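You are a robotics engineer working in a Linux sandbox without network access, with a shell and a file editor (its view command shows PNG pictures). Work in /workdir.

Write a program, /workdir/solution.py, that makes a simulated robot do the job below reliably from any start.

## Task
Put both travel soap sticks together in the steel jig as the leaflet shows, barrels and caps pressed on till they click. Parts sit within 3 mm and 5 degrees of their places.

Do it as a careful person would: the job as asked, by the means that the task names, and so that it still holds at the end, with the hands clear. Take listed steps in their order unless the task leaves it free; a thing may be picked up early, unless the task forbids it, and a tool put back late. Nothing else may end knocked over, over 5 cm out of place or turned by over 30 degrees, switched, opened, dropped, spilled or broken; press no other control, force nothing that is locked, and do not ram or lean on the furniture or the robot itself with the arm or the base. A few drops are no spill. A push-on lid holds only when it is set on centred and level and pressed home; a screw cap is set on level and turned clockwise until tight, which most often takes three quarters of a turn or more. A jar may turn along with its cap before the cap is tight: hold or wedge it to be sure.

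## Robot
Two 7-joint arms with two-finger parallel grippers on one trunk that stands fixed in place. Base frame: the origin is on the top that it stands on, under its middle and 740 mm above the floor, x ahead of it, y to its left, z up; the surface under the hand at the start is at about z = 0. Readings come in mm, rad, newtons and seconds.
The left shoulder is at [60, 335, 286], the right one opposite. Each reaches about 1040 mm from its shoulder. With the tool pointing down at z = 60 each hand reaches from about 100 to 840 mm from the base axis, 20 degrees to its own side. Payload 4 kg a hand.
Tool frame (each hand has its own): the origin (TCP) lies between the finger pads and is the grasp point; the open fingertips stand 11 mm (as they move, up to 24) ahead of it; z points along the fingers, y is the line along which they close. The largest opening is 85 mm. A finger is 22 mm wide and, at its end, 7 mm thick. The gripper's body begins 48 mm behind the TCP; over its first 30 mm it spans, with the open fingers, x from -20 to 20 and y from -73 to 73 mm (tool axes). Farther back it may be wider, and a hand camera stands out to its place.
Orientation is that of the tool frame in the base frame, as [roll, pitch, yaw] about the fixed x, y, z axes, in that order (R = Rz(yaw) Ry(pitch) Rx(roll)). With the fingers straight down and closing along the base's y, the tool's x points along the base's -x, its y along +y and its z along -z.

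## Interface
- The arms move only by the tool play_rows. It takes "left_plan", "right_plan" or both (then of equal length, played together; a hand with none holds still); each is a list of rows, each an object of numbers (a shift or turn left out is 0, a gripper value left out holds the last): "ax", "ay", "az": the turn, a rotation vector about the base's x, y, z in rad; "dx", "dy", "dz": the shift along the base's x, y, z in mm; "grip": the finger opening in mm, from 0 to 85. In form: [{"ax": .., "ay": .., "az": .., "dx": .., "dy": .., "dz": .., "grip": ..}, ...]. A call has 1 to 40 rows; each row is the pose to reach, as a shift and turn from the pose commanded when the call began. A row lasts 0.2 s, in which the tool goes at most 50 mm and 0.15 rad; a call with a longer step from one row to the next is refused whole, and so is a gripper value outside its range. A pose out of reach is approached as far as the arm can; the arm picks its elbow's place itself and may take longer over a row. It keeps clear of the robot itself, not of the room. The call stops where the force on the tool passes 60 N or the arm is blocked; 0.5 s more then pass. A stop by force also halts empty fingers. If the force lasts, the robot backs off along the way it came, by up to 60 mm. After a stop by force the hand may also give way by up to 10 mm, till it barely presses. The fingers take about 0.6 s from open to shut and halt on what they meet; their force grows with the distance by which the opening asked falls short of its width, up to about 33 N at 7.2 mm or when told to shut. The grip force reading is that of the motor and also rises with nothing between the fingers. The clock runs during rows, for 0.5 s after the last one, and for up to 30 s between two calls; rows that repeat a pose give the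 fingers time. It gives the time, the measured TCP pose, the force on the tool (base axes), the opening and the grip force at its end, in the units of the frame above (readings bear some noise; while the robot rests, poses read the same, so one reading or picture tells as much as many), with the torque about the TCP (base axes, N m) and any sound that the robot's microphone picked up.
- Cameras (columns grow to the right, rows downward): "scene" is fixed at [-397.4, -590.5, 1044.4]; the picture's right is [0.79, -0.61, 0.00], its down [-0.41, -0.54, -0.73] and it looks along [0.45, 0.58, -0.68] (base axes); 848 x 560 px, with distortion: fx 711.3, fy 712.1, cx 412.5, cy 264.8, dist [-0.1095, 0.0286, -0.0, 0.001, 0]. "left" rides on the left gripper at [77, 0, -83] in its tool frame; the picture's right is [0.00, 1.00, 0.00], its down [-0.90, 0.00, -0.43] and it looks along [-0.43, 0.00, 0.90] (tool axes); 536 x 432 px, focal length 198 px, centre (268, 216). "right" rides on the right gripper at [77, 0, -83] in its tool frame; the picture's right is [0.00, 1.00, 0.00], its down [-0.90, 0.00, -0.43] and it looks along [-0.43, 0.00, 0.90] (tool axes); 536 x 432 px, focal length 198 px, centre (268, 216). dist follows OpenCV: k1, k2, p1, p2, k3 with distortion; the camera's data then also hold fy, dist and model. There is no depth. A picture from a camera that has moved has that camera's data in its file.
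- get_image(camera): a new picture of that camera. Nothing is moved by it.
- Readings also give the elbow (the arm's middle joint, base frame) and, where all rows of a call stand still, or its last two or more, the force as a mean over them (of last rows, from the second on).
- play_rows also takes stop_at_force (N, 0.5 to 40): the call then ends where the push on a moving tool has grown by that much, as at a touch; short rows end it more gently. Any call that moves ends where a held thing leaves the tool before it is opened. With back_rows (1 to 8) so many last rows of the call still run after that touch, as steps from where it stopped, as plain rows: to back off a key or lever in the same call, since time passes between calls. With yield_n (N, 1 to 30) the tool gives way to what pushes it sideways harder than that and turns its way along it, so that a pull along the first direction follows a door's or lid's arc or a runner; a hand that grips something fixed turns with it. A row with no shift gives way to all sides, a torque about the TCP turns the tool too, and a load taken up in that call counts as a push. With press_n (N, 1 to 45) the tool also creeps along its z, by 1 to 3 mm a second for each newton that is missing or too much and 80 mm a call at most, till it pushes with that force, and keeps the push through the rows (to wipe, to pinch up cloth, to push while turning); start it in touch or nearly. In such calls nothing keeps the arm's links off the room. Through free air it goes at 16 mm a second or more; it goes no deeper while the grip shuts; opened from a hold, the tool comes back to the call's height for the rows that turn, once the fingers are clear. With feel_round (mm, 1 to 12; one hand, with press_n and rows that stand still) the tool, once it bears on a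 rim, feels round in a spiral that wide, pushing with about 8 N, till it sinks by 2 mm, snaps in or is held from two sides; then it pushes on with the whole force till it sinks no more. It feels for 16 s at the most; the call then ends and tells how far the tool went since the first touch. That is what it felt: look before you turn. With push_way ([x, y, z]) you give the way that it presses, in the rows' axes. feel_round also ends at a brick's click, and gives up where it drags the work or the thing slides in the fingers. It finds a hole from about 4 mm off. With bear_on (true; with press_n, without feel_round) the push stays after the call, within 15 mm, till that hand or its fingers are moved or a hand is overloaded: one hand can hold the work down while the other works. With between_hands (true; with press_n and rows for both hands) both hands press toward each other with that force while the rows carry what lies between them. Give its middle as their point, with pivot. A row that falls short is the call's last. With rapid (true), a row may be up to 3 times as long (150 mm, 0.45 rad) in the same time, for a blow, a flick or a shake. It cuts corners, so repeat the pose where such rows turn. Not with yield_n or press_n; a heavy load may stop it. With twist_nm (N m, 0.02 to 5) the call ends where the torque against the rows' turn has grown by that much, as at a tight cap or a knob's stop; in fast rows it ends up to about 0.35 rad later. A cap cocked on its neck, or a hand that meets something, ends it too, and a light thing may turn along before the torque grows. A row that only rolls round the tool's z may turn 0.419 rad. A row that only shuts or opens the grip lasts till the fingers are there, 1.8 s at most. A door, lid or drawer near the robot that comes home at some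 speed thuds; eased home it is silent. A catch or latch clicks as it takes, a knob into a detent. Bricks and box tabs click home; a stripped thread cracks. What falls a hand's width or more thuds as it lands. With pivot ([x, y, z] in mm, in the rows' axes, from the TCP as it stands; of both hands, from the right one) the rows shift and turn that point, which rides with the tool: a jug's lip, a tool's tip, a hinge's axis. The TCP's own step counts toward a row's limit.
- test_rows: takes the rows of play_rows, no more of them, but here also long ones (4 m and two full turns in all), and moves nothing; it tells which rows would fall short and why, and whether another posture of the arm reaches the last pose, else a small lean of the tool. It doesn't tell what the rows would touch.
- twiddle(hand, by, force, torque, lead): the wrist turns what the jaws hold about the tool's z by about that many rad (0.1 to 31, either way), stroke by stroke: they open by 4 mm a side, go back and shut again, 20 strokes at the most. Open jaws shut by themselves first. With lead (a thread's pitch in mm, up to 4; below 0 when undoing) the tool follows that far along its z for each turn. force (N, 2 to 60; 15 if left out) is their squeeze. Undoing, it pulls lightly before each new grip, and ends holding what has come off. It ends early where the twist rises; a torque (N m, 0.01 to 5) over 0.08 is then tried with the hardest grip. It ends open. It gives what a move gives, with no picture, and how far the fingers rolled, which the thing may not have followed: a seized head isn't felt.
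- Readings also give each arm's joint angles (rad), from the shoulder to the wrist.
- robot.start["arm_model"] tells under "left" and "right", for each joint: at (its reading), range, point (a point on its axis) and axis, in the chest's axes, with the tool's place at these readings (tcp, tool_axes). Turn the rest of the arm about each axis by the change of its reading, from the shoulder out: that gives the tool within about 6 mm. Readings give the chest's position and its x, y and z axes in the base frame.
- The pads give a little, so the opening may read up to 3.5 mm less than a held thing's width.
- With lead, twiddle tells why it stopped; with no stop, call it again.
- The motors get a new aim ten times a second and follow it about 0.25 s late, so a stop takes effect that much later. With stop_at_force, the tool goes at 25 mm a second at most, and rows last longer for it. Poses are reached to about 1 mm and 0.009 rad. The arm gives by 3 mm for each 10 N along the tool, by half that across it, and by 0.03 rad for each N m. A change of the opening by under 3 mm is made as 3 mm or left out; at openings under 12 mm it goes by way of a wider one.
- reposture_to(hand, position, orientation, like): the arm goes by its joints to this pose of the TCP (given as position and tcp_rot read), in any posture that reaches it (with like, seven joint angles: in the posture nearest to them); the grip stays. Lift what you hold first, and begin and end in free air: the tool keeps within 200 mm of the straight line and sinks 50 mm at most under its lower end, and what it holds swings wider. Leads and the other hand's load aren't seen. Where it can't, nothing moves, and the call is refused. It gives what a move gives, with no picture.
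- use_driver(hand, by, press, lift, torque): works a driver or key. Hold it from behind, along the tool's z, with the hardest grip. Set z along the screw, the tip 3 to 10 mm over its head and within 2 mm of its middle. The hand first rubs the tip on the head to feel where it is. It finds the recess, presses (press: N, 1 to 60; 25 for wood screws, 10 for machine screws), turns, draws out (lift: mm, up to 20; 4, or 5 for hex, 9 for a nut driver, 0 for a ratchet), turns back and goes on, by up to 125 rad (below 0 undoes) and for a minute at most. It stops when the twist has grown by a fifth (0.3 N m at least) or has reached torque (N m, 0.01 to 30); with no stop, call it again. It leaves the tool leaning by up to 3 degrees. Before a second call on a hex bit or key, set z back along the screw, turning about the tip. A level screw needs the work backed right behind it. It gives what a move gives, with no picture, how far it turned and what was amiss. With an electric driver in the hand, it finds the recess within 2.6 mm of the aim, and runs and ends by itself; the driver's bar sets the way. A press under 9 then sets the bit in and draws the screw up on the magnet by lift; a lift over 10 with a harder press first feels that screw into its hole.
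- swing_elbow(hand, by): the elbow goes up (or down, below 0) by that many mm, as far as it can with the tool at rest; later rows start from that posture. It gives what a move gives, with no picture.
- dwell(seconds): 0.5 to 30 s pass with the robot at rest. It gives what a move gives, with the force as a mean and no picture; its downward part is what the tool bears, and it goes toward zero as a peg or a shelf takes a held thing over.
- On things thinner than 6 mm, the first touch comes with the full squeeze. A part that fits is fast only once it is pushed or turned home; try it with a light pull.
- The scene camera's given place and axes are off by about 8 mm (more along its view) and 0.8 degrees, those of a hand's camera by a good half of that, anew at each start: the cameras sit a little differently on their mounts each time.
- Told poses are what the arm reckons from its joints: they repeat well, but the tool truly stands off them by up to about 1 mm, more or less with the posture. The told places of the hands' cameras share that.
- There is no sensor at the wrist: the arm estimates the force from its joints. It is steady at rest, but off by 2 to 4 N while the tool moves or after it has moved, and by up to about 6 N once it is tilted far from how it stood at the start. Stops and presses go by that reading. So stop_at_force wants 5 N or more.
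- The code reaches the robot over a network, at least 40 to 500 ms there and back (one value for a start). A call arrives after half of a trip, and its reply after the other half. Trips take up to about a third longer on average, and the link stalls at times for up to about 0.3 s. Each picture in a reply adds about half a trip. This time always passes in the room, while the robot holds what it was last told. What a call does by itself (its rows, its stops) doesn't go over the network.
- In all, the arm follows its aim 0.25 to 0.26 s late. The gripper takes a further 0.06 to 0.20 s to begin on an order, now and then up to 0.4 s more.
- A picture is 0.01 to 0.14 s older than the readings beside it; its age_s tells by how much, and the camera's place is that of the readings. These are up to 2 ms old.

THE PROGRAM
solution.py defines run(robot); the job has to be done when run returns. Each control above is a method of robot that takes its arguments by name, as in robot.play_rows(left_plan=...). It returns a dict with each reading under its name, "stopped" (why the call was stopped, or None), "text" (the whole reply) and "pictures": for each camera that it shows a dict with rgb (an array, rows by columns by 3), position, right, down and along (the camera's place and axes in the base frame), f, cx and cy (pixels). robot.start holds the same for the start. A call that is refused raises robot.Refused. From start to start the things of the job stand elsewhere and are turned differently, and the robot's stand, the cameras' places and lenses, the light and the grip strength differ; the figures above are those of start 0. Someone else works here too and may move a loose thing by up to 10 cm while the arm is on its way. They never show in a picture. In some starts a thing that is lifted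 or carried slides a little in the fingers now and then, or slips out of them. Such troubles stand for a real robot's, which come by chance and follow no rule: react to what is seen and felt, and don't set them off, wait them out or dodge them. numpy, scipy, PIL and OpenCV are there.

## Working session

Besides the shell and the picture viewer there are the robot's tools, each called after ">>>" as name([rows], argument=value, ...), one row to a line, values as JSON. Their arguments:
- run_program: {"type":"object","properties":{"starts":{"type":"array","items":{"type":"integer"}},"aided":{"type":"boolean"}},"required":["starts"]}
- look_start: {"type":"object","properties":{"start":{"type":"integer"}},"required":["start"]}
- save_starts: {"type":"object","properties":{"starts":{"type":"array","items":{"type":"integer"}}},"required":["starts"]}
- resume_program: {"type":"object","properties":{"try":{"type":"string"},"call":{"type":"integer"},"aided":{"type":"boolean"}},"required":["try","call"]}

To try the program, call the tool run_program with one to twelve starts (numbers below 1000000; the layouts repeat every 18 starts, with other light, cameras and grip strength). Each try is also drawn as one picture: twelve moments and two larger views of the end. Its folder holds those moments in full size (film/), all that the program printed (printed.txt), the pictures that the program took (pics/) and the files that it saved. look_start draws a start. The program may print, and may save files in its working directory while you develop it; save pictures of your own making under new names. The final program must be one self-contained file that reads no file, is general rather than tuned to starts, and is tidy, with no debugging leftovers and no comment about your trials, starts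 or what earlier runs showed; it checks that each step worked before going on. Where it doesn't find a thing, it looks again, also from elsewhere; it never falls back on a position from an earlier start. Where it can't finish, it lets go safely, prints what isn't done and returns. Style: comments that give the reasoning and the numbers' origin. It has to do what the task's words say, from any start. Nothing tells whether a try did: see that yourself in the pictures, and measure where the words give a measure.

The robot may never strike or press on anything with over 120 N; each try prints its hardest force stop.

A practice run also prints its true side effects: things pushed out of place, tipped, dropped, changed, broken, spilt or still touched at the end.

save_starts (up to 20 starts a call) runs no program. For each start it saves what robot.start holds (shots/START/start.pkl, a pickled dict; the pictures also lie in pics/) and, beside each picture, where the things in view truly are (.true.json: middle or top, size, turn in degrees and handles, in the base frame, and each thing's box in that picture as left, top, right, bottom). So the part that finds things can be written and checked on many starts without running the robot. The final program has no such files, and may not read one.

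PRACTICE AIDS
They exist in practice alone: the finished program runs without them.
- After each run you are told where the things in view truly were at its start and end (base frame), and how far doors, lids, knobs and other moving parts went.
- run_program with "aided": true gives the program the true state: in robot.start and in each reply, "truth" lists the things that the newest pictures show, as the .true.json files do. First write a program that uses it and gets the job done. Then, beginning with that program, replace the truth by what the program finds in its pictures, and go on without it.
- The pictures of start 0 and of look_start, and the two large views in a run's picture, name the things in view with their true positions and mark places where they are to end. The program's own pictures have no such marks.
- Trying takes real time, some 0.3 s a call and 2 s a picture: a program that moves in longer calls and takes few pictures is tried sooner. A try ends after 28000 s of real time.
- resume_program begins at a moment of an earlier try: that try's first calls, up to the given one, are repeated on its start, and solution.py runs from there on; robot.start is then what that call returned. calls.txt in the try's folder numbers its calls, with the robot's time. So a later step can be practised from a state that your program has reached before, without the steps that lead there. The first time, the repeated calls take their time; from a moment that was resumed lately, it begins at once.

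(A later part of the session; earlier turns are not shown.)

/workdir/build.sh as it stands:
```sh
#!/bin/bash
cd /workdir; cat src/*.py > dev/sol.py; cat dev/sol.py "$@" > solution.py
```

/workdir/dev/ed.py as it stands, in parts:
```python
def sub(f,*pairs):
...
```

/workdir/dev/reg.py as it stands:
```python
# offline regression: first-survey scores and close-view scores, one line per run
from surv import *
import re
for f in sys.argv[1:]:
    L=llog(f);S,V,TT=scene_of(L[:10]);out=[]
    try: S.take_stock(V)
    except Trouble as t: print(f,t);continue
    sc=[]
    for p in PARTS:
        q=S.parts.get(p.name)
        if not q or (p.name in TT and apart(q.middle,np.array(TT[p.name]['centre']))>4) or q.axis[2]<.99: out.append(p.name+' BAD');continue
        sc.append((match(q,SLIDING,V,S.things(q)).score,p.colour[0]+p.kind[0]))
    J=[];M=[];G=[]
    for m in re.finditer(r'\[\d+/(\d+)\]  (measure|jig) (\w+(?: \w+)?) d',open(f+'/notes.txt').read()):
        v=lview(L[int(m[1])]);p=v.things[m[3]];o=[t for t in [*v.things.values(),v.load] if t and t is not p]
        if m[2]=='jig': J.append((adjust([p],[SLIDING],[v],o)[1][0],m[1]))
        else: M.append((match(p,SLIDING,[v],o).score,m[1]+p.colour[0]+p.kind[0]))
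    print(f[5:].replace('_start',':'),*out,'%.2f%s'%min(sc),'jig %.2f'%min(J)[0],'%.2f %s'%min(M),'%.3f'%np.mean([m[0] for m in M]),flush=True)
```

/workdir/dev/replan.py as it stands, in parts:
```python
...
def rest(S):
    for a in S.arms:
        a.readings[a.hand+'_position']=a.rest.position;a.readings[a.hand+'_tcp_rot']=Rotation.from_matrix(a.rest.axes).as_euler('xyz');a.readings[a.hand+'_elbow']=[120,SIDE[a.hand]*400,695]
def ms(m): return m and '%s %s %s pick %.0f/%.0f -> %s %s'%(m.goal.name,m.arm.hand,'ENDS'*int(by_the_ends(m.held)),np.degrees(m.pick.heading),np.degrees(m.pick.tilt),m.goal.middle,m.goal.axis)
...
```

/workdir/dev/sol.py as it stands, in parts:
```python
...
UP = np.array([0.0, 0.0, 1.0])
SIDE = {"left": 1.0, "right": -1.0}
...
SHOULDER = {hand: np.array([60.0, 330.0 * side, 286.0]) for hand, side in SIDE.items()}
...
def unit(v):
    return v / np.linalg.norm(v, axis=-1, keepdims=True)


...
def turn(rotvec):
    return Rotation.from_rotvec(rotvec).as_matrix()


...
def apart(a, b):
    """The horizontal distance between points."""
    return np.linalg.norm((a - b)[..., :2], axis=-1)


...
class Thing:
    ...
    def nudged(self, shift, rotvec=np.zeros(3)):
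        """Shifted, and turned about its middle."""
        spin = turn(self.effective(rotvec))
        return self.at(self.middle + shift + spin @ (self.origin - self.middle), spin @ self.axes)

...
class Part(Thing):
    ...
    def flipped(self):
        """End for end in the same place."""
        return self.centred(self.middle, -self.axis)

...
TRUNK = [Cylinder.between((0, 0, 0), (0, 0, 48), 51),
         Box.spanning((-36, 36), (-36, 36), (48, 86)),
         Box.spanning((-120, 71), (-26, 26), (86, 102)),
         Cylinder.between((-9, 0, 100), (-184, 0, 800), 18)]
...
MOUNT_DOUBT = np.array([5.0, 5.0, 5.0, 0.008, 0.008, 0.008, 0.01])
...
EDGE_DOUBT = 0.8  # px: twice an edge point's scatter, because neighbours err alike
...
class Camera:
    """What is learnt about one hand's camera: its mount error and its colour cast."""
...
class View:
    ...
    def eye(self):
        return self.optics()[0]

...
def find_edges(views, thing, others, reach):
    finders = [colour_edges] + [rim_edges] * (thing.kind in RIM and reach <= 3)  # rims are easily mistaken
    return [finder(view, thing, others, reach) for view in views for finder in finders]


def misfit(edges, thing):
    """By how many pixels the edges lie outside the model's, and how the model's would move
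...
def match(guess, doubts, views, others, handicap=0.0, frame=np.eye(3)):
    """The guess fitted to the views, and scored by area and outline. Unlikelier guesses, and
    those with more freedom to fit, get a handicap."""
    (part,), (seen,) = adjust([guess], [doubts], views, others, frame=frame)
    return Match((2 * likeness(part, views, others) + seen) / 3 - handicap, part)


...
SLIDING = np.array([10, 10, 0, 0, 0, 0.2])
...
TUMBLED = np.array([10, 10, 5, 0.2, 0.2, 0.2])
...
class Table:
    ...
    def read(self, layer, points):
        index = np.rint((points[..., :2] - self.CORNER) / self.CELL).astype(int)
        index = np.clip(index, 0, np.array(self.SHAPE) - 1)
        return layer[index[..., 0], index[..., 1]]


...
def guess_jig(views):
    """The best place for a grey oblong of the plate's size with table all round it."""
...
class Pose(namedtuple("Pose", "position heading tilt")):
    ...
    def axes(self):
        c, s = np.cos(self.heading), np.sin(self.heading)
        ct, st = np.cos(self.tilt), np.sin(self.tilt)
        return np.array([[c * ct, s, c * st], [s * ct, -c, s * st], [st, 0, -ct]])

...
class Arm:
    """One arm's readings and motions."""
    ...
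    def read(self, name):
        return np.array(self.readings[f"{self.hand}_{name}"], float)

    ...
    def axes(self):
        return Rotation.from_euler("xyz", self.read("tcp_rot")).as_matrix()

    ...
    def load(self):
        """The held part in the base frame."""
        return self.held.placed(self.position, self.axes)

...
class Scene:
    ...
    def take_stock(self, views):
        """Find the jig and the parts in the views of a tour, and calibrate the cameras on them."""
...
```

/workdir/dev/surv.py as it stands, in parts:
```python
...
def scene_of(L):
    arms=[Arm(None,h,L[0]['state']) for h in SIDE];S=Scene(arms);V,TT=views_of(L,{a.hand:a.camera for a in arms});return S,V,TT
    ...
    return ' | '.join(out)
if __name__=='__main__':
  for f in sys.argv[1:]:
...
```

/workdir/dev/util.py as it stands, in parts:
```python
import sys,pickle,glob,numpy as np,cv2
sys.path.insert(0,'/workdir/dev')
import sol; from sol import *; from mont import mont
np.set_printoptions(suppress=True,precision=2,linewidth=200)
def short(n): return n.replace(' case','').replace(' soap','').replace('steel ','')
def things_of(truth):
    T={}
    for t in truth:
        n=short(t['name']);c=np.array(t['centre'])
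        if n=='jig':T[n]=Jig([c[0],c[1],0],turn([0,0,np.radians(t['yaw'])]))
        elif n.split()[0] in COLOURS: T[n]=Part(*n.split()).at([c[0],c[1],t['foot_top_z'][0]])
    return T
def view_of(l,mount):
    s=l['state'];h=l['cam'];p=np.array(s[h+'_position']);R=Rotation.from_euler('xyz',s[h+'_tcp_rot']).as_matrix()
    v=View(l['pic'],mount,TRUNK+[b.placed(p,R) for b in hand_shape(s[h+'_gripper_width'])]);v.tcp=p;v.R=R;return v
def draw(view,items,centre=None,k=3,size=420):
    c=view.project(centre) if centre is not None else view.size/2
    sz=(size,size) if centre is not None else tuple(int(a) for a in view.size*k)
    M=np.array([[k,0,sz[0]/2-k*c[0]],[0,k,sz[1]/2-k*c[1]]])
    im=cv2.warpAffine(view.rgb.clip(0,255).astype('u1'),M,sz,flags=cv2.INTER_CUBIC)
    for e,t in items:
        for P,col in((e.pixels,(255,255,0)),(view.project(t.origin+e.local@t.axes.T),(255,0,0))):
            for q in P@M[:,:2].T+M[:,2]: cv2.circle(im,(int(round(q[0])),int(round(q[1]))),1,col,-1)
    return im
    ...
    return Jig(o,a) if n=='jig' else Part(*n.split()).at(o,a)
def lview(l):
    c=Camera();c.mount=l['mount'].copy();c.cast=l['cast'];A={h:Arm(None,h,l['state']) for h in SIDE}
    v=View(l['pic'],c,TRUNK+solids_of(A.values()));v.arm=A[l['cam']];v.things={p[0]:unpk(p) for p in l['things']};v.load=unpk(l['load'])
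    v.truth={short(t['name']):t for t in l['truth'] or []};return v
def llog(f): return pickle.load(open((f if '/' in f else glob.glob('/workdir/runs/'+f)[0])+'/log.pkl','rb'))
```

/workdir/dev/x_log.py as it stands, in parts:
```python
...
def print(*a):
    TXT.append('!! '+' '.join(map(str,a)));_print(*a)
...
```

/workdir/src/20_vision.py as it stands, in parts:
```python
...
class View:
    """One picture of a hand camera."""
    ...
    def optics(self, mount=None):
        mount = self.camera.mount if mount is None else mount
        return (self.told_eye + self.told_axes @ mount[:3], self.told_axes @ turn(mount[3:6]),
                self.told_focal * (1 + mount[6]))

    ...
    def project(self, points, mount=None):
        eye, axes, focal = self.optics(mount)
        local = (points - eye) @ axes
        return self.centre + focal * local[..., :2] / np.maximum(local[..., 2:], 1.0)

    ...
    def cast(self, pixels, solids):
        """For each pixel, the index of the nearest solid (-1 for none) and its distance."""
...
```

View /workdir/v.png

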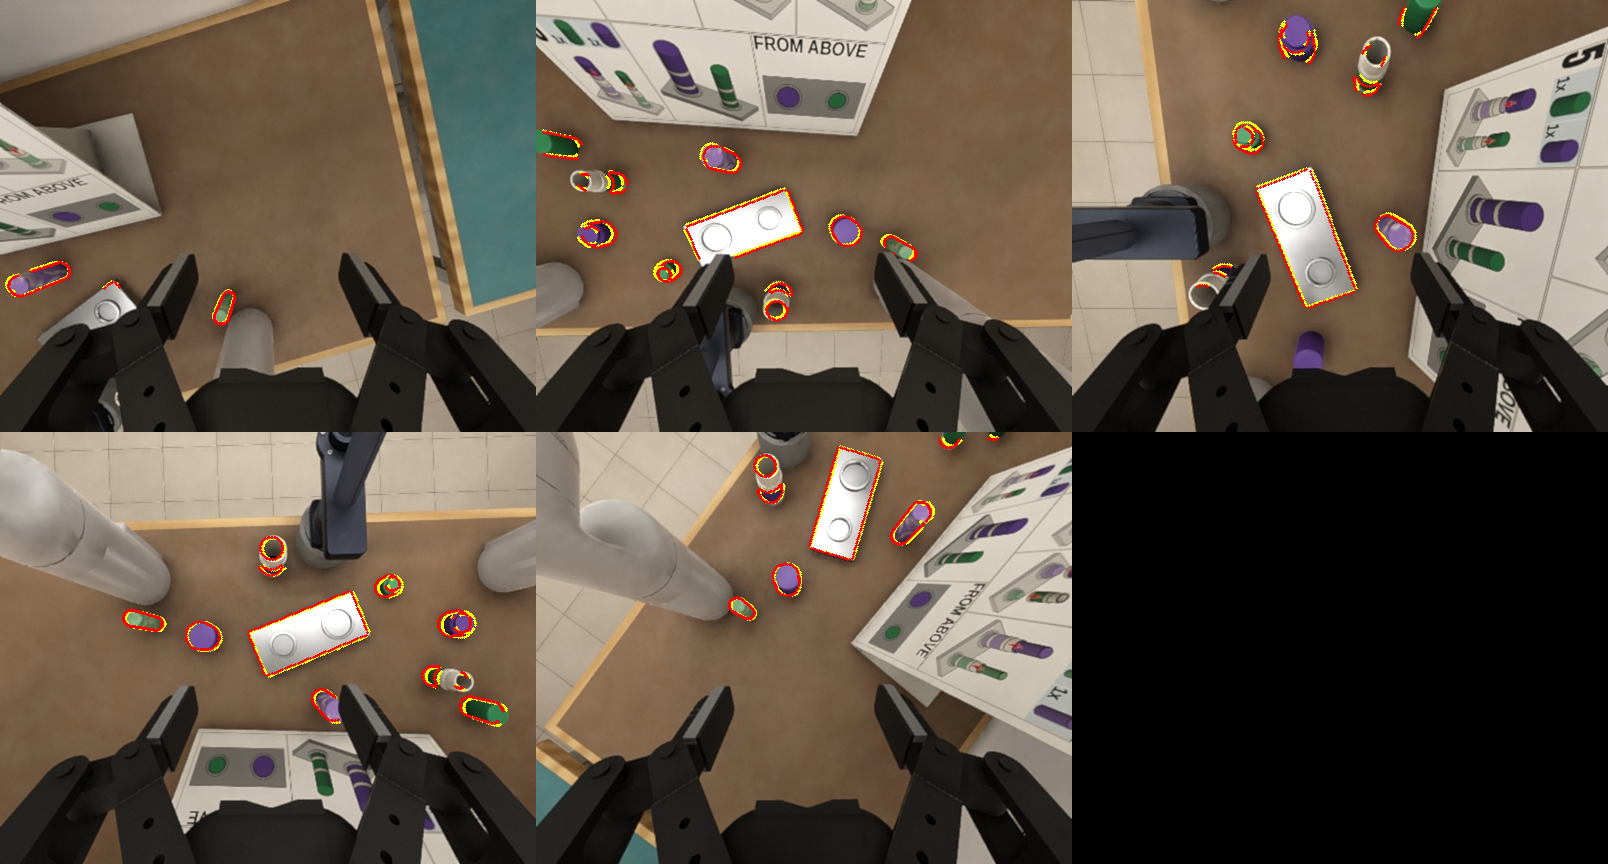

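```bash
cd /workdir; export OMP_NUM_THREADS=1 OPENBLAS_NUM_THREADS=1; cat > dev/t.py <<'E'
from surv import *
for f in ('030*2018','030*2019','030*2020'):
    L=llog(f)
    print({k:v for k,v in L[0]['state'].items() if 'chest' in k}, {k:v for k,v in L[5]['pic'].items() if k not in('rgb',)})
    print(np.array([l['state']['right_joint angles'] for l in L[5:10]]))
s=pickle.load(open('shots/0/start.pkl','rb'));print(s['arm_model']['right'])
E
python3 dev/t.py
```

```text
{'chest position': [0.1, 0.1, 285.8], 'chest axes': [[1.0, 0.0, 0.0], [0.0, 1.0, 0.0], [0.0, 0.0, 1.0]]} {'position': array([ 311.6, -443.1,  383.7]), 'right': array([-0.3 , -0.96, -0.  ]), 'down': array([-0.95,  0.29,  0.1 ]), 'along': array([-0.09,  0.03, -1.  ]), 'f': 198.0, 'cx': 268.0, 'cy': 216.0, 'age_s': 0.035}
[[-0.72 -0.41 -0.08  2.31 -0.19  0.92  0.44]
 [-0.63 -0.87 -0.81  2.2  -0.58  1.31 -0.  ]
 [-1.2  -0.3  -1.89  2.14 -0.73  0.83  1.33]
 [-1.88 -0.35 -2.21  1.83 -0.43  1.55  2.92]
 [-2.51 -0.3  -1.86  1.91 -0.39  1.6   2.99]]
{'chest position': [0.1, -0.0, 286.0], 'chest axes': [[1.0, 0.0, 0.0], [0.0, 1.0, 0.0], [0.0, 0.0, 1.0]]} {'position': array([ 312.1, -443.6,  383.5]), 'right': array([-0.29, -0.96, -0.  ]), 'down': array([-0.95,  0.29,  0.1 ]), 'along': array([-0.1 ,  0.03, -0.99]), 'f': 198.0, 'cx': 268.0, 'cy': 216.0, 'age_s': 0.04}
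[[-0.75 -0.41 -0.1   2.3  -0.2   0.93  0.45]
 [-0.62 -0.86 -0.82  2.19 -0.58  1.31 -0.01]
 [-1.22 -0.3  -1.9   2.15 -0.73  0.83  1.34]
 [-1.88 -0.35 -2.2   1.84 -0.43  1.55  2.91]
 [-2.52 -0.3  -1.87  1.91 -0.39  1.6   2.99]]
{'chest position': [-0.0, -0.1, 285.8], 'chest axes': [[1.0, 0.0, 0.0], [0.0, 1.0, 0.0], [0.0, 0.0, 1.0]]} {'position': array([ 310.8, -443.5,  384. ]), 'right': array([-0.3 , -0.95,  0.  ]), 'down': array([-0.95,  0.3 ,  0.09]), 'along': array([-0.09,  0.03, -1.  ]), 'f': 198.0, 'cx': 268.0, 'cy': 216.0, 'age_s': 0.023}
[[-0.72 -0.42 -0.08  2.31 -0.18  0.92  0.42]
 [-0.63 -0.86 -0.81  2.2  -0.59  1.31  0.  ]
 [-1.2  -0.3  -1.89  2.15 -0.72  0.82  1.31]
 [-1.89 -0.35 -2.21  1.83 -0.43  1.55  2.92]
 [-2.53 -0.3  -1.87  1.91 -0.39  1.61  2.99]]
{'at': [0.80512, 0.40474, -0.011, 1.51215, 0.00489, 1.2247, 2.32425], 'range': [[-3.05433, 3.05433], [-2.19911, 2.19911], [-3.05433, 3.05433], [0.03491, 2.53073], [-3.05433, 3.05433], [-2.04204, 2.04204], [-3.05433, 3.05433]], 'point': [[60.0, -330.0, -128.3], [63.9, -333.7, 0.0], [125.9, -278.4, 193.4], [178.7, -214.3, 386.8], [308.2, -67.0, 316.2], [376.3, 5.7, 280.2], [376.2, 5.8, 112.8]], 'axis': [[0.0, 0.0, 1.0], [-0.7209, 0.693, 0.0], [-0.2729, -0.2839, -0.9192], [-0.7279, 0.6857, 0.0043], [-0.644, -0.6858, 0.3392], [-0.729, 0.6845, -0.0003], [-0.0002, 0.0002, 1.0]], 'slides': [False, False, False, False, False, False, False], 'tcp': [376.3, 5.8, -29.3], 'tool_axes': [[-1.0, 0.0004, -0.0002], [0.0004, 1.0, -0.0002], [0.0002, -0.0002, -1.0]]}
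```

>>> save_starts(starts=[2018])

```text
shots/2018: start.pkl, pics/000_scene.true.json, pics/000_right.true.json, pics/000_left.true.json
```

```bash
cd /workdir; export OMP_NUM_THREADS=1 OPENBLAS_NUM_THREADS=1; cat > dev/kin.py <<'E'
# which error terms explain the survey views, given the true places
from surv import *
AM=pickle.load(open('/workdir/shots/0/start.pkl','rb'))['arm_model']
def joints(h,q):
    m=AM[h];R=np.eye(3);t=np.array([0,0,286.]);out=[]
    for p,a,d in zip(np.array(m['point']),np.array(m['axis']),np.array(q)-m['at']):
        P,A=R@p+t,unit(R@a);out.append((P,A));S=turn(A*d);R,t=S@R,S@(t-P)+P
    return out
def extra(kind,l):
    # twists (v,w) in the base frame about its origin, scaled to their prior
    if kind=='none':return np.zeros((0,6))
    if kind=='z':return np.array([[0,0,3.,0,0,0]])
    if kind=='base':
        P=SHOULDER[l['cam']]*[1,1,0];return np.array([[*e*3,0,0,0] for e in np.eye(3)]+[np.r_[np.cross(P,e),e]*.005 for e in np.eye(3)])
    return np.array([np.r_[np.cross(P,A),A]*.004 for P,A in joints(l['cam'],l['state'][l['cam']+'_joint angles'])])
def fit(L,V,T,kind,free=.4):
    cam=V[0].camera;cam.mount[:]=0;X=[extra(kind,l) for l in L];n=len(X[0]);T=list(T)
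    base=[(v.told_eye.copy(),v.told_axes.copy()) for v in V];N=7+n+3*len(T);g=np.zeros(N);sc=np.r_[MOUNT_DOUBT,np.ones(n),np.tile([free,free,.005*free/.4],len(T))]
    for reach in(8,5,3,2):
        E=[[find_edges([v],t,[o for o in T if o is not t],reach) for v in V] for t in T]
        for it in range(5):
            A=np.eye(N);b=-g.copy();er=[]
            for i,t in enumerate(T):
                for j,v in enumerate(V):
                    for e in E[i][j]:
                        r,bm,bt=misfit(e,t);p=t.origin+e.local@t.axes.T;pull=bt[:,0]
                        J=np.hstack([bm,-np.hstack([pull,np.cross(p,pull)])@X[j].T,pull[:,:2],bt[:,1,2:]]);own=np.r_[:7+n,7+n+3*i:10+n+3*i];J=J*sc[own]
                        w=1/(1+(4*r/reach)**2)/EDGE_DOUBT**2;A[np.ix_(own,own)]+=J.T*w@J;b[own]+=J.T@(w*r);er+=list(r)
            s=np.linalg.solve(A,b);g+=s;s=s*sc;cam.mount+=s[:7]
            T=[t.nudged(np.r_[d[:2],0],d[2]*UP) for t,d in zip(T,s[7+n:].reshape(-1,3))]
            for v,x,(e,a) in zip(V,X,base):
                tw=g[7:7+n]@x;R=turn(tw[3:]);v.told_eye,v.told_axes=R@e+tw[:3],R@a
    for v,(e,a) in zip(V,base):v.told_eye,v.told_axes=e,a
    return np.mean(np.minimum(np.abs(er),1)),cam.mount*[1,1,1,1e3,1e3,1e3,1e3],g[7:7+n],T
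if __name__=='__main__':
  np.set_printoptions(precision=1)
  for f in sys.argv[1:]:
    L=llog(f)[:10];S,V,TT=scene_of(L);T=list(things_of(TT.values()).values())
    for k in(0,5):
        for kind in('none','z','base','joint'):
            r,m,x,_=fit(L[k:k+5],V[k:k+5],T,kind);print(f,L[k]['cam'][0],kind,'%.3f'%r,m,x*{'base':np.repeat([3,5],3),'z':3}.get(kind,4),flush=True)
E
(python3 dev/kin.py '030*2018' '030*2019' > /tmp/a & python3 dev/kin.py '030*2020' '030*2021' > /tmp/b; wait); cat /tmp/a /tmp/b; python3 - <<'E'
import pickle
s=pickle.load(open('/workdir/shots/2018/start.pkl','rb'));print(s['arm_model']['right']['point'][:2],s['arm_model']['right']['axis'][0], s['arm_model']['left']['point'][:2])
E
```

```text
030*2018 l none 0.447 [-4.9  2.1  1.5  0.8  0.2  5.7 -6.8] []
030*2018 l z 0.451 [ -5.2   3.1  -4.4   2.2   0.6   6.2 -11.9] [-7.5]
030*2018 l base 0.394 [-3.7  2.   4.1  0.9 -1.6  8.8 -3.9] [ 2.2 -1.8  1.6 -3.  -2.1  0.5]
030*2018 l joint 0.416 [-4.2  2.6  2.7  2.9  0.4 11.1 -7.9] [-8.2 -0.6 -1.9 -2.6 -3.2  1.7  2.3]
030*2018 r none 0.527 [-2.8  1.8  2.   2.2 12.2 -4.8  8.7] []
030*2018 r z 0.525 [-3.6  0.   9.7 -0.4 13.2 -4.1 20.7] [11.5]
030*2018 r base 0.358 [-1.2  0.7 -3.9 -1.8 10.4 -0.6  2.5] [ -1.   -3.6   1.5 -17.3   0.4   3.5]
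030*2018 r joint 0.291 [-0.5 -0.1 -2.4 -6.5  9.4  8.7  8.4] [ 6.1 -4.6 -2.4 -0.   5.6  2.2 -0.8]
030*2019 l none 0.330 [-1.  -1.1  1.6  5.2  5.4  2.6  8.2] []
030*2019 l z 0.315 [-1.2  0.2 -6.8  6.5  5.5  3.7 -3. ] [-11.9]
030*2019 l base 0.258 [-0.4 -0.7 -1.2  5.8  4.2  7.6  6.4] [ 1.  -1.7 -3.3  1.2 -4.1  4.2]
030*2019 l joint 0.276 [-0.5 -1.2  3.6  6.   5.4  7.9  2.6] [-8.9  0.4 -1.4 -3.2 -1.   2.5  1.2]
030*2019 r none 0.252 [ 1.   3.4 -0.8  1.2  0.1  8.6  3.9] []
030*2019 r z 0.254 [0.9 2.9 2.4 0.7 0.2 8.7 6.7] [3.9]
030*2019 r base 0.243 [ 1.2  3.4  0.9  1.2 -0.3 10.   3.4] [ 0.  -0.2  1.5 -0.3  0.8  3.3]
030*2019 r joint 0.236 [ 1.1  3.2 -0.4  0.7  0.2  6.8  5.4] [ 0.6  0.5 -0.1 -0.5 -0.3  1.8 -1.6]
030*2020 l none 0.302 [-0.6 -0.7 -0.8  3.1 -3.6  5.9  2.2] []
030*2020 l z 0.300 [-0.8 -0.3 -3.8  3.5 -3.4  6.2 -0.3] [-3.7]
030*2020 l base 0.293 [-0.5 -0.4 -1.3  3.6 -3.8  6.6  2.2] [ 0.3 -1.  -0.8 -0.1  0.9  0.2]
030*2020 l joint 0.295 [-1.  -0.9  0.4  3.2 -1.3  7.3  0.9] [-4.6  1.5 -1.7 -1.  -0.8  1.2  1.7]
030*2020 r none 0.394 [-0.9  0.3 -4.7 -4.7 -4.1 -7.1  8.2] []
030*2020 r z 0.388 [ -0.5   1.3 -10.7  -3.3  -4.6  -7.5   1.9] [-8.]
030*2020 r base 0.347 [ -1.5  -0.  -11.1  -5.9  -2.3  -9.7   8. ] [ 0.2 -1.2 -3.  -6.1 -1.  -5.6]
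030*2020 r joint 0.304 [-0.9  0.2 -5.8 -6.  -2.8 -1.1  0.4] [ 2.  -1.6  0.2  1.6  3.5 -4.8  0.2]
030*2021 l none 0.291 [-3.2  1.9 -5.8 -1.6 -3.4  4.1  5.4] []
030*2021 l z 0.290 [-3.2  1.8 -5.2 -1.7 -3.4  4.1  5.9] [0.7]
030*2021 l base 0.284 [-3.1  2.  -4.  -1.  -3.5  4.1  7. ] [-0.7 -0.9  1.2 -0.7 -3.4  1.6]
030*2021 l joint 0.289 [-3.3  2.  -5.  -0.9 -2.9  3.3  4.6] [ 1.5  1.4  1.2  0.5  0.2 -0.4  0.8]
030*2021 r none 0.262 [ 2.2 -0.8  0.9 -5.3  0.8  1.9  5.5] []
030*2021 r z 0.262 [ 2.2 -0.8  1.1 -5.3  0.8  1.9  5.7] [0.2]
030*2021 r base 0.253 [ 2.6 -0.3 -0.2 -4.4  0.   2.7  3.2] [ 0.1 -0.2 -2.  -1.  -3.5  2. ]
030*2021 r joint 0.251 [ 2.3 -1.   1.7 -5.6  0.8  2.2  4.3] [ 0.9  0.6  0.4 -0.6  0.7  1.3 -0.9]
[[60.0, -330.0, -128.3], [64.9, -327.7, 0.0]] [0.0, 0.0, 1.0] [[60.0, 330.0, -128.3], [61.4, 335.2, 0.0]]
```

```bash
cd /workdir; export OMP_NUM_THREADS=1 OPENBLAS_NUM_THREADS=1; cat > dev/t.py <<'E'
from kin import *
np.set_printoptions(precision=1)
for f in sys.argv[1:]:
    L=llog(f)[:10];S,V,TT=scene_of(L);T=list(things_of(TT.values()).values())
    for k in(0,5):
        r0=fit(L[k:k+5],V[k:k+5],T,'none')[0];r,m,x,_=fit(L[k:k+5],V[k:k+5],T,'joint')
        tw=np.array([x@extra('joint',l) for l in L[k:k+5]]);P=np.array([l['state'][l['cam']+'_position'] for l in L[k:k+5]])
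        print('%.3f %.3f'%(r0,r),f[5:].replace('_start',':'),L[k]['cam'][0],m,x*4,'tcp %.1f rot %.1f'%(np.linalg.norm(tw[:,:3]+np.cross(tw[:,3:],P),axis=1).mean(),1e3*np.linalg.norm(tw[:,3:],axis=1).mean()),flush=True)
E
ls -d runs/030* runs/026* runs/019* | xargs -P2 -n6 python3 dev/t.py | sort > /tmp/k; awk 'NR%3==0 || NR>60' /tmp/k
```

```text
0.240 0.228 026:1102 r [ 2.6  6.8  2.   9.9  9.9  2.4 -1. ] [ 1.3  0.7  1.8 -0.9  0.5  0.4  0.1] tcp 0.5 rot 1.1
0.248 0.240 026:1011 r [ 0.  -0.8  7.2  2.2  6.5 -0.2  0.5] [-0.1  1.1 -0.9 -0.1 -0.3  0.2  0.8] tcp 0.4 rot 2.1
0.254 0.252 019:43 r [ 2.5  8.   1.8 -2.9 -4.2  1.4  9.5] [-1.   0.8 -0.2 -0.   0.4  0.2 -0.8] tcp 0.3 rot 1.6
0.257 0.245 030:2022 l [ 3.7  0.6 -7.2  5.9  6.4  5.2  3.3] [-4.7 -0.6 -1.1 -0.6 -0.7  0.5  0.7] tcp 0.9 rot 3.1
0.263 0.227 019:42 r [ 2.7 -0.4 -5.1 -2.6 -4.7 -0.9  5.3] [-4.7 -0.1 -1.2  0.2 -2.3 -1.3 -0.4] tcp 1.0 rot 5.4
0.266 0.251 019:36 r [-4.4  1.4 -0.9  0.2 -0.9 -3.1  9. ] [ 0.6  3.3  0.8  2.8  0.4 -2.3  0.7] tcp 0.9 rot 2.9
0.273 0.262 026:1102 l [  4.8  -2.9 -10.6  -3.3   4.3   5.8   8. ] [-1.5 -0.6  0.1  1.9  0.2 -1.1  0.7] tcp 0.9 rot 1.8
0.275 0.272 019:35 l [-0.7  3.9 -9.5  0.7 11.4  7.2  4.5] [ 1.3 -1.9 -0.3  0.8 -0.1  0.   0.2] tcp 0.8 rot 2.4
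0.276 0.274 026:1022 r [ 4.6 -4.7 -1.8 -1.6 -4.6 -3.6  0.2] [ 0.5 -0.2 -0.4  0.3  0.5 -0.1  0.2] tcp 0.3 rot 1.3
0.278 0.272 030:2022 r [ 2.   6.1 -0.8 -1.6 -3.4  0.7  7.7] [-2.2 -0.2 -1.9  0.9 -0.6 -0.4 -0.8] tcp 0.4 rot 2.0
0.282 0.277 026:1086 l [ 3.6  4.1  4.5 -7.3 -4.2  4.5  5.4] [-0.9 -1.6 -1.1 -0.5 -1.   1.4  1.7] tcp 0.5 rot 2.2
0.288 0.281 030:2017 r [ 2.5  1.3 -2.6 -6.6 -1.9 -1.6  3.2] [ 1.2  2.4  0.1  2.4  0.8 -2.7  0.2] tcp 0.7 rot 1.7
0.291 0.289 030:2021 l [-3.3  2.  -5.  -0.9 -2.9  3.3  4.6] [ 1.5  1.4  1.2  0.5  0.2 -0.4  0.8] tcp 0.3 rot 1.8
0.298 0.286 026:1019 r [ 2.4  2.2 -4.2 -1.8 -5.4  6.1  2. ] [-1.2 -1.9 -1.3 -1.7 -2.   2.6 -2.2] tcp 0.9 rot 2.7
0.302 0.295 030:2020 l [-1.  -0.9  0.4  3.2 -1.3  7.3  0.9] [-4.6  1.5 -1.7 -1.  -0.8  1.2  1.7] tcp 0.7 rot 2.9
0.307 0.300 026:1107 r [-2.5 -0.8  2.4 -3.5  0.5 -3.9  0.7] [ 1.3 -1.1 -0.4 -0.8 -0.4  0.9  1.2] tcp 0.6 rot 3.1
0.313 0.305 019:35 r [-3.1  1.5 -1.5 -0.2  0.2 -0.5  9.8] [ 3.1 -0.6  1.6  1.1  1.6 -0.9  0.4] tcp 0.6 rot 3.0
0.321 0.291 019:44 l [-1.2 -1.7  2.4  1.4 -3.3  3.4  1. ] [ 3.   0.5  0.  -2.5  0.3  2.4  0.8] tcp 1.2 rot 4.9
0.330 0.317 026:1071 r [ 2.9  3.  -4.6 -4.3  0.3 -4.2  5.9] [-2.  -0.6 -1.8  1.1 -0.8 -0.7  0.9] tcp 0.5 rot 1.0
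0.358 0.241 019:46 l [1.2 3.6 8.4 0.8 0.  7.2 4.4] [ 2.  -0.5  4.3 -2.4 -2.5  2.8  1.7] tcp 1.3 rot 3.3
0.363 0.275 026:1086 r [ 4.   4.4  8.3  6.  -1.6 -0.2  8.4] [-2.2 -0.5 -1.  -0.2 -4.  -0.6 -0.4] tcp 1.0 rot 4.4
0.364 0.361 026:1048 r [ 0.4  5.6  4.2 11.4 -1.7  2.2  2.9] [ 3.2  0.6  0.5  1.3  1.  -1.9 -0.7] tcp 0.5 rot 2.2
0.365 0.362 030:2024 r [-1.1  3.6 -8.7 -6.6 -0.2 -5.1 -2.7] [-2.3  1.1 -1.8  0.7 -1.1 -1.   1. ] tcp 0.3 rot 1.8
0.388 0.365 019:39 l [  0.    2.4   2.7 -10.2   2.1   8.6   3.3] [-2.7  1.8 -0.8  0.3 -1.9  1.2  2.2] tcp 0.6 rot 4.0
0.389 0.372 019:47 l [ 2.3  3.   3.8 -3.7 12.5  8.7  5.7] [-5.2  3.5  0.1  1.3 -1.2 -1.8  0.5] tcp 1.5 rot 7.1
0.394 0.304 030:2020 r [-0.9  0.2 -5.8 -6.  -2.8 -1.1  0.4] [ 2.  -1.6  0.2  1.6  3.5 -4.8  0.2] tcp 1.4 rot 6.4
0.417 0.402 026:1035 r [ 3.   5.2  2.1 -5.   0.2 -4.7 12.1] [-1.1 -0.4 -0.9  2.6 -1.1 -2.2  0.8] tcp 0.9 rot 1.2
0.433 0.432 026:1024 r [ 6.2  0.   2.8  7.7 -1.3  4.9 -4.8] [-0.6  0.5  0.6 -1.4 -0.7  1.8 -1.7] tcp 0.6 rot 2.9
0.445 0.433 019:45 r [ 4.   2.4 -6.8  9.9 -2.9 -0.2  2.5] [-5.3  0.6 -3.5  0.9 -1.6 -0.9 -0.5] tcp 0.6 rot 4.0
0.447 0.416 030:2018 l [-4.2  2.6  2.7  2.9  0.4 11.1 -7.9] [-8.2 -0.6 -1.9 -2.6 -3.2  1.7  2.3] tcp 1.8 rot 5.3
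0.474 0.399 026:1011 l [-2.7 -2.7 -1.5 -4.  -1.2 -4.6  8.6] [ 2.   2.9 -1.6  2.5 -0.7 -0.7 -0.9] tcp 1.7 rot 4.1
0.527 0.291 030:2018 r [-0.5 -0.1 -2.4 -6.5  9.4  8.7  8.4] [ 6.1 -4.6 -2.4 -0.   5.6  2.2 -0.8] tcp 2.4 rot 13.4
```

```bash
cd /workdir; cat dev/ed.py; cp -r src /tmp/src_v1; python3 - <<'E'
import sys; sys.path.insert(0,'dev')
from ed import sub
sub('20',
('''# How far a hand camera may be off what is told: shift (mm), turn (rad), focal length (share).
MOUNT_DOUBT = np.array([5.0, 5.0, 5.0, 0.008, 0.008, 0.008, 0.01])
''','''# How far a hand camera may be off what is told: shift (mm) and turn (rad) on its mount, focal
# length (share), and its arm's joints, whose readings put the tool off by about 1 mm in 400.
CAMERA_DOUBT = np.repeat([5.0, 0.008, 0.01, 0.0025], [3, 3, 1, 7])
'''),
('''    """What is learnt about one hand's camera: its mount error and its colour cast."""

    def __init__(self):
        self.mount = np.zeros(7)
''','''    """What is learnt about one hand's camera: those errors, and its colour cast."""

    def __init__(self):
        self.errors = np.zeros(len(CAMERA_DOUBT))
'''),
('''    def __init__(self, picture, camera, screens):''','''    def __init__(self, picture, camera, joints, screens):'''),
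('''        self.camera = camera
        self.screens''','''        self.camera = camera
        # In any one picture, a joint's error acts like an error of the mount.
        points, axes = joints
        swing = [np.cross(axes, self.told_eye - points) @ self.told_axes, axes @ self.told_axes, np.zeros((7, 1))]
        self.effects = np.vstack([np.eye(7), np.hstack(swing)])
        self.screens'''),
('''    def optics(self, mount=None):
        mount = self.camera.mount if mount is None else mount
''','''    def optics(self):
        mount = self.camera.errors @ self.effects
'''),
('''    def project(self, points, mount=None):
        eye, axes, focal = self.optics(mount)
''','''    def project(self, points):
        eye, axes, focal = self.optics()
'''),
("with the camera's mount and with","with the camera's errors and with"),
('''    by_mount = np.column_stack([-pull, np.cross(pull, local), focal * outward])
''','''    by_camera = np.column_stack([-pull, np.cross(pull, local), focal * outward]) @ edges.view.effects.T
'''),
("return error, by_mount,","return error, by_camera,"),
('def adjust(','    return things, [share_seen','''def adjust(things, doubts, views, others=(), reaches=(6, 3, 2), cameras=(), frame=np.eye(3)):
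    """Move the things, and calibrate any cameras given, till the outlines fit the views.

    The doubts say how far a thing may be off: three shifts and three turns in the axes of
    `frame`. Returns the things and, for each, the share of its outline that was seen."""
    split = 6 * len(things)
    scale = np.concatenate([doubts] * len(things) + [CAMERA_DOUBT] * len(cameras))
    gone = np.concatenate([np.zeros(split)] + [camera.errors / CAMERA_DOUBT for camera in cameras])
    for reach in reaches:
        edges = [find_edges(views, thing, [t for t in (*things, *others) if t is not thing], reach)
                 for thing in things]
        for _ in range(5):
            normal, gradient = np.eye(len(scale)), -gone
            for i, thing in enumerate(things):
                own = np.r_[6 * i:6 * i + 6, split:len(scale)]
                for edge in edges[i]:
                    error, by_camera, by_thing = misfit(edge, thing)
                    by_cameras = [by_camera * (camera is edge.view.camera) for camera in cameras]
                    slope = np.hstack([(by_thing @ frame).reshape(-1, 6), *by_cameras]) * scale[own]
                    weight = 1 / (1 + (4 * error / reach) ** 2) / EDGE_DOUBT ** 2
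                    normal[np.ix_(own, own)] += slope.T * weight @ slope
                    gradient[own] += slope.T @ (weight * error)
            step = np.linalg.solve(normal, gradient)
            gone += step
            step *= scale
            things = [thing.nudged(*twist @ frame.T)
                      for thing, twist in zip(things, step[:split].reshape(-1, 2, 3))]
            for camera, change in zip(cameras, step[split:].reshape(-1, len(CAMERA_DOUBT))):
                camera.errors += change
'''),
("adjust([guess], [doubts], views","adjust([guess], doubts, views"))
sub('30',("[TUMBLED], views","TUMBLED, views"))
sub('40',
('''    @property
    def position(self):
        return self.read("position")

    @property
    def axes(self):
        return Rotation.from_euler("xyz", self.read("tcp_rot")).as_matrix()
''','''    def joints(self):
        """A point on each joint's axis, and the axes."""
        model = self.readings["arm_model"][self.hand]
        points, axes = np.add(model["point"], self.readings["chest position"]), np.array(model["axis"])
        for i, angle in enumerate(self.read("joint angles") - model["at"]):
            spin = turn(angle * axes[i]).T
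            points[i:], axes[i:] = points[i] + (points[i:] - points[i]) @ spin, axes[i:] @ spin
        return points, axes

    def update(self, reply=()):
        """Take in new readings, and correct the tool's pose for what is known of the joints' errors."""
        self.readings.update(reply)
        (points, axes), errors, told = self.joints(), self.camera.errors[-7:], self.read("position")
        self.position = told + errors @ np.cross(axes, told - points)
        self.axes = turn(errors @ axes) @ Rotation.from_euler("xyz", self.read("tcp_rot")).as_matrix()
'''),
('''set out for the present part
''','''set out for the present part
        self.update()
'''),
('''        self.readings.update(reply)
        heard''','''        self.update(reply)
        heard'''),
('''            self.readings.update(self.robot.reposture_to(
                hand=self.hand, position=self.rest.position.tolist(), orientation=angles.tolist(),
                like=self.ELBOW_UP))''','''            self.update(self.robot.reposture_to(hand=self.hand, position=self.rest.position.tolist(),
                                                orientation=angles.tolist(), like=self.ELBOW_UP))'''),
("poses[-1].position) > 5:","poses[-1].position) > 8:"),
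("    def __init__(self, robot, hand, readings):\n        self.robot, self.hand, self.readings = robot, hand, readings\n","    def __init__(self, robot, hand):\n        self.robot, self.hand, self.readings = robot, hand, dict(robot.start)\n"))
sub('60',
("[SLIDING / 4]","SLIDING / 4"),
('''        by_camera = {arm.camera: [view for view in views if view.camera is arm.camera] for arm in self.arms}
        jig = guess_jig(views)
        for camera, own in by_camera.items():
            (jig,), (seen,) = adjust([jig], [SLIDING], own, (), (12, 8, 4, 2), camera if first else None)
''','''        cameras = [arm.camera for arm in self.arms if first]
        (jig,), (seen,) = adjust([guess_jig(views)], SLIDING, views, (), (12, 8, 4, 2), cameras)
'''),
('''            for camera, own in by_camera.items():
                (jig, *found), _ = adjust([jig, *found], [SLIDING] * (1 + len(found)), own, (), (3, 2), camera)
''','''            (jig, *found), _ = adjust([jig, *found], SLIDING, views, (), (4, 2), cameras)
        for arm in self.arms:
            arm.update()
'''),
('''"""Find the jig and the parts in the views of a tour, and calibrate the cameras on them."""''','''"""Find the jig and the parts in the views of a tour. The first time, while they are spread
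        all over the table, the cameras are calibrated on them."""'''))
sub('70',
('''        readings = dict(robot.start)
        self.arms = [Arm(robot, hand, readings) for hand in SIDE]''','''        self.arms = [Arm(robot, hand) for hand in SIDE]'''),
("View(picture, arm.camera, TRUNK","View(picture, arm.camera, arm.joints(), TRUNK"),
("[SLIDING], [view]","SLIDING, [view]"),("[SLIDING / 5]","SLIDING / 5"))
E
./build.sh dev/x_log.py; sed -n '/^def adjust/,/^def overlap/p' src/20_vision.py | tail -8; grep -n "Arm(None\|View(\|\.mount\|\[SLIDING\|'mount'" dev/*.py | grep -v "^dev/sol\|final_v1" | cut -c1-150
```

```text
def sub(f,*pairs):
    import glob
    p=glob.glob('/workdir/src/'+f+'*')[0] if '/' not in f else f;s=open(p).read()
    for pr in pairs:
        if len(pr)==2:
            a,b=pr;assert a in s,a;s=s.replace(a,b)
        else:
            a,e,b=pr;i=s.index(a);j=s.index(e,i+1) if e else len(s);s=s[:i]+b+s[j:]
    open(p,'w').write(s)
            things = [thing.nudged(*twist @ frame.T)
                      for thing, twist in zip(things, step[:split].reshape(-1, 2, 3))]
            for camera, change in zip(cameras, step[split:].reshape(-1, len(CAMERA_DOUBT))):
                camera.errors += change
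    return things, [share_seen(own, thing) for thing, own in zip(things, edges)]


def overlap(view, part, others):
dev/aimerr.py:11:        l=L[int(m[1])];a=Arm(None,l['cam'],l['state']);F=turn(a.pose.heading*UP)
dev/cal.py:9:        own=[v for v in V if v.camera is a.camera];k=np.array([1,1,1,1e3,1e3,1e3,1e3]);print(a.hand,a.camera.mount*k);a.camera.mount[:]=0
dev/cal.py:10:        _,seen=adjust(T,[np.array([.3,.3,0,0,0,.005])]*len(T),own,(),(8,6,3,2),a.camera);print('  true',a.camera.mount*k,np.array(seen))
dev/cams.py:8:        A={k:Arm(None,k,s) for k in SIDE};v=View(s['pictures'][h],type('C',(),dict(mount=np.zeros(7),cast=np.zeros(2)))(),TRUNK+solids_o
dev/dims.py:3:    cam=Camera();cam.mount[:]=[-4.09,4.43,3.82,-0.0005,-0.0015,0.0077,0]
dev/dims.py:28:        x=np.r_[cam.mount*[1,1,1,100,100,100,100],np.zeros(3+2*len(N)+len(keys))]
dev/dims.py:29:        o=least_squares(res,x,loss='cauchy',f_scale=.4,ftol=1e-4);m,T,dd=un(o.x);cam.mount[:]=m
dev/dims.py:30:    print('mount',o.x[:7],'bloom',o.x[8:10],'mad',np.median(abs(o.fun)).round(3));print({k:round(float(v),2) for k,v in dd.items()});pr
dev/kin.py:17:    cam=V[0].camera;cam.mount[:]=0;X=[extra(kind,l) for l in L];n=len(X[0]);T=list(T)
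dev/kin.py:29:            s=np.linalg.solve(A,b);g+=s;s=s*sc;cam.mount+=s[:7]
dev/kin.py:34:    return np.mean(np.minimum(np.abs(er),1)),cam.mount*[1,1,1,1e3,1e3,1e3,1e3],g[7:7+n],T
dev/low.py:9:            (p,),(se,)=adjust([p],[SLIDING],[v],o);print(f[5:],m[1],m[2],m[3],m[4],'seen %.2f'%se,overlap(v,p,o).ravel())
dev/plan.py:9:        A={h:Arm(None,h,l['state']) for h in SIDE}
dev/plan.py:10:        V.append(View(l['pic'],cams[l['cam']],TRUNK+[s for a in A.values() for s in a.solids()]));TT.update(things_of(l['truth']))
dev/reg.py:16:        if m[2]=='jig': J.append((adjust([p],[SLIDING],[v],o)[1][0],m[1]))
dev/replay.py:8:            J.append((adjust([p],[SLIDING],[v],o)[1][0],m[1]))
dev/resurv.py:12:    l=L[G[k][0]];arms=[Arm(None,h,dict(L[G[k][-1]]['state'])) for h in SIDE];S=Scene(arms)
dev/resurv.py:14:        m=next(L[i] for i in G[k] if L[i]['cam']==a.hand);a.camera.mount=m['mount'].copy();a.camera.cast=m['cast']
dev/slides.py:8:            a=Arm(None,k['cam'],k['state']);T={short(t['name']):t for t in k['truth']}.get(n)
dev/surv.py:6:        A={h:Arm(None,h,l['state']) for h in SIDE}
dev/surv.py:7:        V.append(View(l['pic'],cams[l['cam']],TRUNK+solids_of(A.values())));TT.update({short(t['name']):t for t in l['truth'] or []})
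dev/surv.py:10:    arms=[Arm(None,h,L[0]['state']) for h in SIDE];S=Scene(arms);V,TT=views_of(L,{a.hand:a.camera for a in arms});return S,V,TT
dev/surv.py:18:        _,(se,)=adjust([f],[SLIDING],V,S.things(f),(2,))
dev/util.py:15:    v=View(l['pic'],mount,TRUNK+[b.placed(p,R) for b in hand_shape(s[h+'_gripper_width'])]);v.tcp=p;v.R=R;return v
dev/util.py:30:    c=Camera();c.mount=l['mount'].copy();c.cast=l['cast'];A={h:Arm(None,h,l['state']) for h in SIDE}
dev/util.py:31:    v=View(l['pic'],c,TRUNK+solids_of(A.values()));v.arm=A[l['cam']];v.things={p[0]:unpk(p) for p in l['things']};v.load=unpk(l['load']
dev/x_log.py:24:        LOG.append(dict(cam=arm.hand,n=s.robot.n,pic=r['pictures'][arm.hand],truth=r.get('truth'),mount=arm.camera.mount.copy(),cast=a
```

```bash
cd /workdir; export OMP_NUM_THREADS=1 OPENBLAS_NUM_THREADS=1; mkdir -p /tmp/olddev; cp dev/*.py /tmp/olddev/; cp dev/final_v1.py /tmp/olddev/sol.py; sed -i 's#/workdir/dev#/tmp/olddev#' /tmp/olddev/util.py
python3 - <<'E'
import sys,re; sys.path.insert(0,'dev')
from ed import sub
sub('dev/util.py',("def short(n)",'''AM=pickle.load(open('/workdir/shots/0/start.pkl','rb'))['arm_model']
def arm_of(h,state): return Arm(type('R',(),dict(start=dict(state,arm_model=AM))),h)
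def pad(m): return np.r_[m,np.zeros(14-len(m))]
def short(n)'''),
("def view_of(","def draw(",""),
('''    c=Camera();c.mount=l['mount'].copy();c.cast=l['cast'];A={h:Arm(None,h,l['state']) for h in SIDE}
    v=View(l['pic'],c,TRUNK''','''    if not c: c=Camera();c.errors=pad(l['mount']);c.cast=l['cast']
    A={h:arm_of(h,l['state']) for h in SIDE};A[l['cam']].camera=c;A[l['cam']].update()
    v=View(l['pic'],c,A[l['cam']].joints(),TRUNK'''),("def lview(l)","def lview(l,c=None)"))
sub('dev/surv.py',("Arm(None,","arm_of("),("cams[l['cam']],TRUNK","cams[l['cam']],A[l['cam']].joints(),TRUNK"),("[SLIDING]","SLIDING"))
sub('dev/resurv.py',("Arm(None,","arm_of("),("a.camera.mount=m['mount'].copy()","a.camera.errors=pad(m['mount'])"))
sub('dev/reg.py',("[SLIDING]","SLIDING"))
sub('dev/x_log.py',("camera.mount","camera.errors"))
E
cat > dev/cal.py <<'E'
# first survey and the two looks of each pick, with the calibration made offline
from surv import *
import re
def lv(l,cam):
    l=dict(l,mount=getattr(cam,'errors',getattr(cam,'mount',0)),cast=cam.cast);return lview(l)
for f in sys.argv[1:]:
    L=llog(f);S,V,TT=scene_of(L[:10]);t0=time.time()
    try:S.take_stock(V)
    except Trouble as t: print(f,t);continue
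    dt=time.time()-t0;C={a.hand:a.camera for a in S.arms}
    e=[apart(t.middle,np.array(TT[t.name]['centre'])) for t in S.things() if t.name in TT];sc=[match(p,SLIDING,V,S.things(p)).score for p in S.parts.values()]
    txt=open(f+'/notes.txt').read();D=[];E=[];F=[];M=[]
    for m in re.finditer(r'/(\d+)\]  measure (\w+ \w+) .* lean 0.0 .* tilt 0\n(?:  #.*\n)*\[\d+/(\d+)\]  measure \2 .* tilt 0\n',txt):
        P=[]
        for i in(m[1],m[3]):
            l=L[int(i)];v=lv(l,C[l['cam']]);p=v.things.get(m[2]);T=v.truth.get(m[2])
            if not p or not T or p.origin[2]>1 or apart(p.middle,np.array(T['centre']))>8:break
            o=[t for t in v.things.values() if t is not p];s,q=match(P[0] if P else p,SLIDING,[v],o);P.append(q);M.append(s)
        else:
            D.append(apart(P[0].middle,P[1].middle));E.append(apart(q.middle,np.array(T['centre'])))
            if p.kind=='foot':F.append(s-match(P[0].flipped(),SLIDING,[v],o).score)
    print(f[5:].replace('_start',':'),'n %d t %.0f err %.1f %.1f score %.2f %.2f | d %.2f %.2f err %.2f score %.2f flip %.2f'%(len(sc),dt,np.mean(e),max(e),np.mean(sc),min(sc),np.mean(D or [0]),max(D or [0]),np.mean(E or [0]),np.mean(M or [1]),min(F or [1])),flush=True)
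E
cp dev/cal.py /tmp/olddev/
cat > dev/calsum.py <<'E'
import sys,numpy as np
np.set_printoptions(suppress=True,precision=2,linewidth=200)
for f in sys.argv[1:]:
    R=[l.split() for l in open(f)];A=np.array([[float(x) for x in r[1:] if x[-1].isdigit()] for r in R])
    print(f,len(A),'n t emean emax smean smin | dmean dmax err score flip');print(' mean',A.mean(0));print(' min ',A.min(0));print(' max ',A.max(0))
    print('  worst',[R[i][0] for i in (A*[-1,1,1,1,-1,-1,1,1,1,-1,-1]).argmax(0)])
E
R="runs/030* runs/026* runs/019*"; (python3 dev/cal.py $R > /tmp/new & python3 /tmp/olddev/cal.py $R > /tmp/old; wait); python3 dev/calsum.py /tmp/old /tmp/new; grep 2018 /tmp/old /tmp/new
```

```text
Still running in the background as job /tmp/bash_jobs.1000/dd9d7e03c908 (pid 8469).
```

```bash
cat /tmp/bash_jobs.1000/dd9d7e03c908/std*; sort -k15 -n /tmp/new | tail -3;  sort -k19 -n /tmp/new | head -8
```

```text
/tmp/old 36 n t emean emax smean smin | dmean dmax err score flip
 mean [ 7.97 15.03  1.11  2.    0.87  0.8   0.59  0.98  1.52  0.92  0.11]
 min  [ 7.   10.    0.4   0.7   0.73  0.66  0.32  0.52  0.64  0.82 -0.17]
 max  [ 8.   75.    4.8   9.1   0.91  0.86  3.91  3.91  4.69  0.94  0.18]
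  worst ['030:2018', '030:2018', '030:2018', '030:2018', '030:2018', '030:2018', '030:2018', '030:2018', '030:2018', '030:2018', '030:2018']
/tmp/new 36 n t emean emax smean smin | dmean dmax err score flip
 mean [ 8.   12.5   0.96  1.58  0.91  0.86  0.51  0.92  1.38  0.93  0.12]
 min  [8.   9.   0.5  0.7  0.88 0.73 0.27 0.46 0.84 0.89 0.02]
 max  [ 8.   16.    1.8   2.6   0.93  0.91  0.83  1.7   1.96  0.94  0.2 ]
  worst ['030:1019', '026:1048', '030:2018', '030:2019', '019:45', '019:45', '030:2018', '019:45', '030:2023', '019:45', '026:1086']
/tmp/old:030:2018 n 7 t 75 err 4.8 9.1 score 0.73 0.66 | d 3.91 3.91 err 4.69 score 0.82 flip -0.17
/tmp/new:030:2018 n 8 t 14 err 1.8 2.1 score 0.90 0.84 | d 0.83 0.83 err 1.11 score 0.92 flip 0.13
026:1107 n 8 t 14 err 1.3 2.0 score 0.91 0.87 | d 0.58 1.31 err 1.46 score 0.93 flip 0.09
026:1024 n 8 t 11 err 1.0 1.9 score 0.90 0.82 | d 0.61 1.40 err 1.42 score 0.90 flip 0.13
019:45 n 8 t 12 err 1.1 2.0 score 0.88 0.73 | d 0.59 1.70 err 1.44 score 0.89 flip 0.14
019:45 n 8 t 12 err 1.1 2.0 score 0.88 0.73 | d 0.59 1.70 err 1.44 score 0.89 flip 0.14
026:1024 n 8 t 11 err 1.0 1.9 score 0.90 0.82 | d 0.61 1.40 err 1.42 score 0.90 flip 0.13
019:35 n 8 t 11 err 1.2 1.9 score 0.92 0.86 | d 0.51 0.85 err 1.34 score 0.91 flip 0.08
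019:47 n 8 t 13 err 1.1 1.8 score 0.91 0.88 | d 0.56 0.98 err 1.88 score 0.91 flip 0.11
026:1035 n 8 t 9 err 0.6 1.1 score 0.90 0.80 | d 0.39 0.64 err 0.84 score 0.91 flip 0.10
030:2032 n 8 t 12 err 1.3 2.2 score 0.91 0.86 | d 0.58 1.27 err 1.14 score 0.91 flip 0.16
019:46 n 8 t 14 err 0.9 1.5 score 0.93 0.91 | d 0.42 0.72 err 1.17 score 0.92 flip 0.12
026:1011 n 8 t 11 err 1.2 2.0 score 0.90 0.81 | d 0.31 0.48 err 1.37 score 0.92 flip 0.15
```

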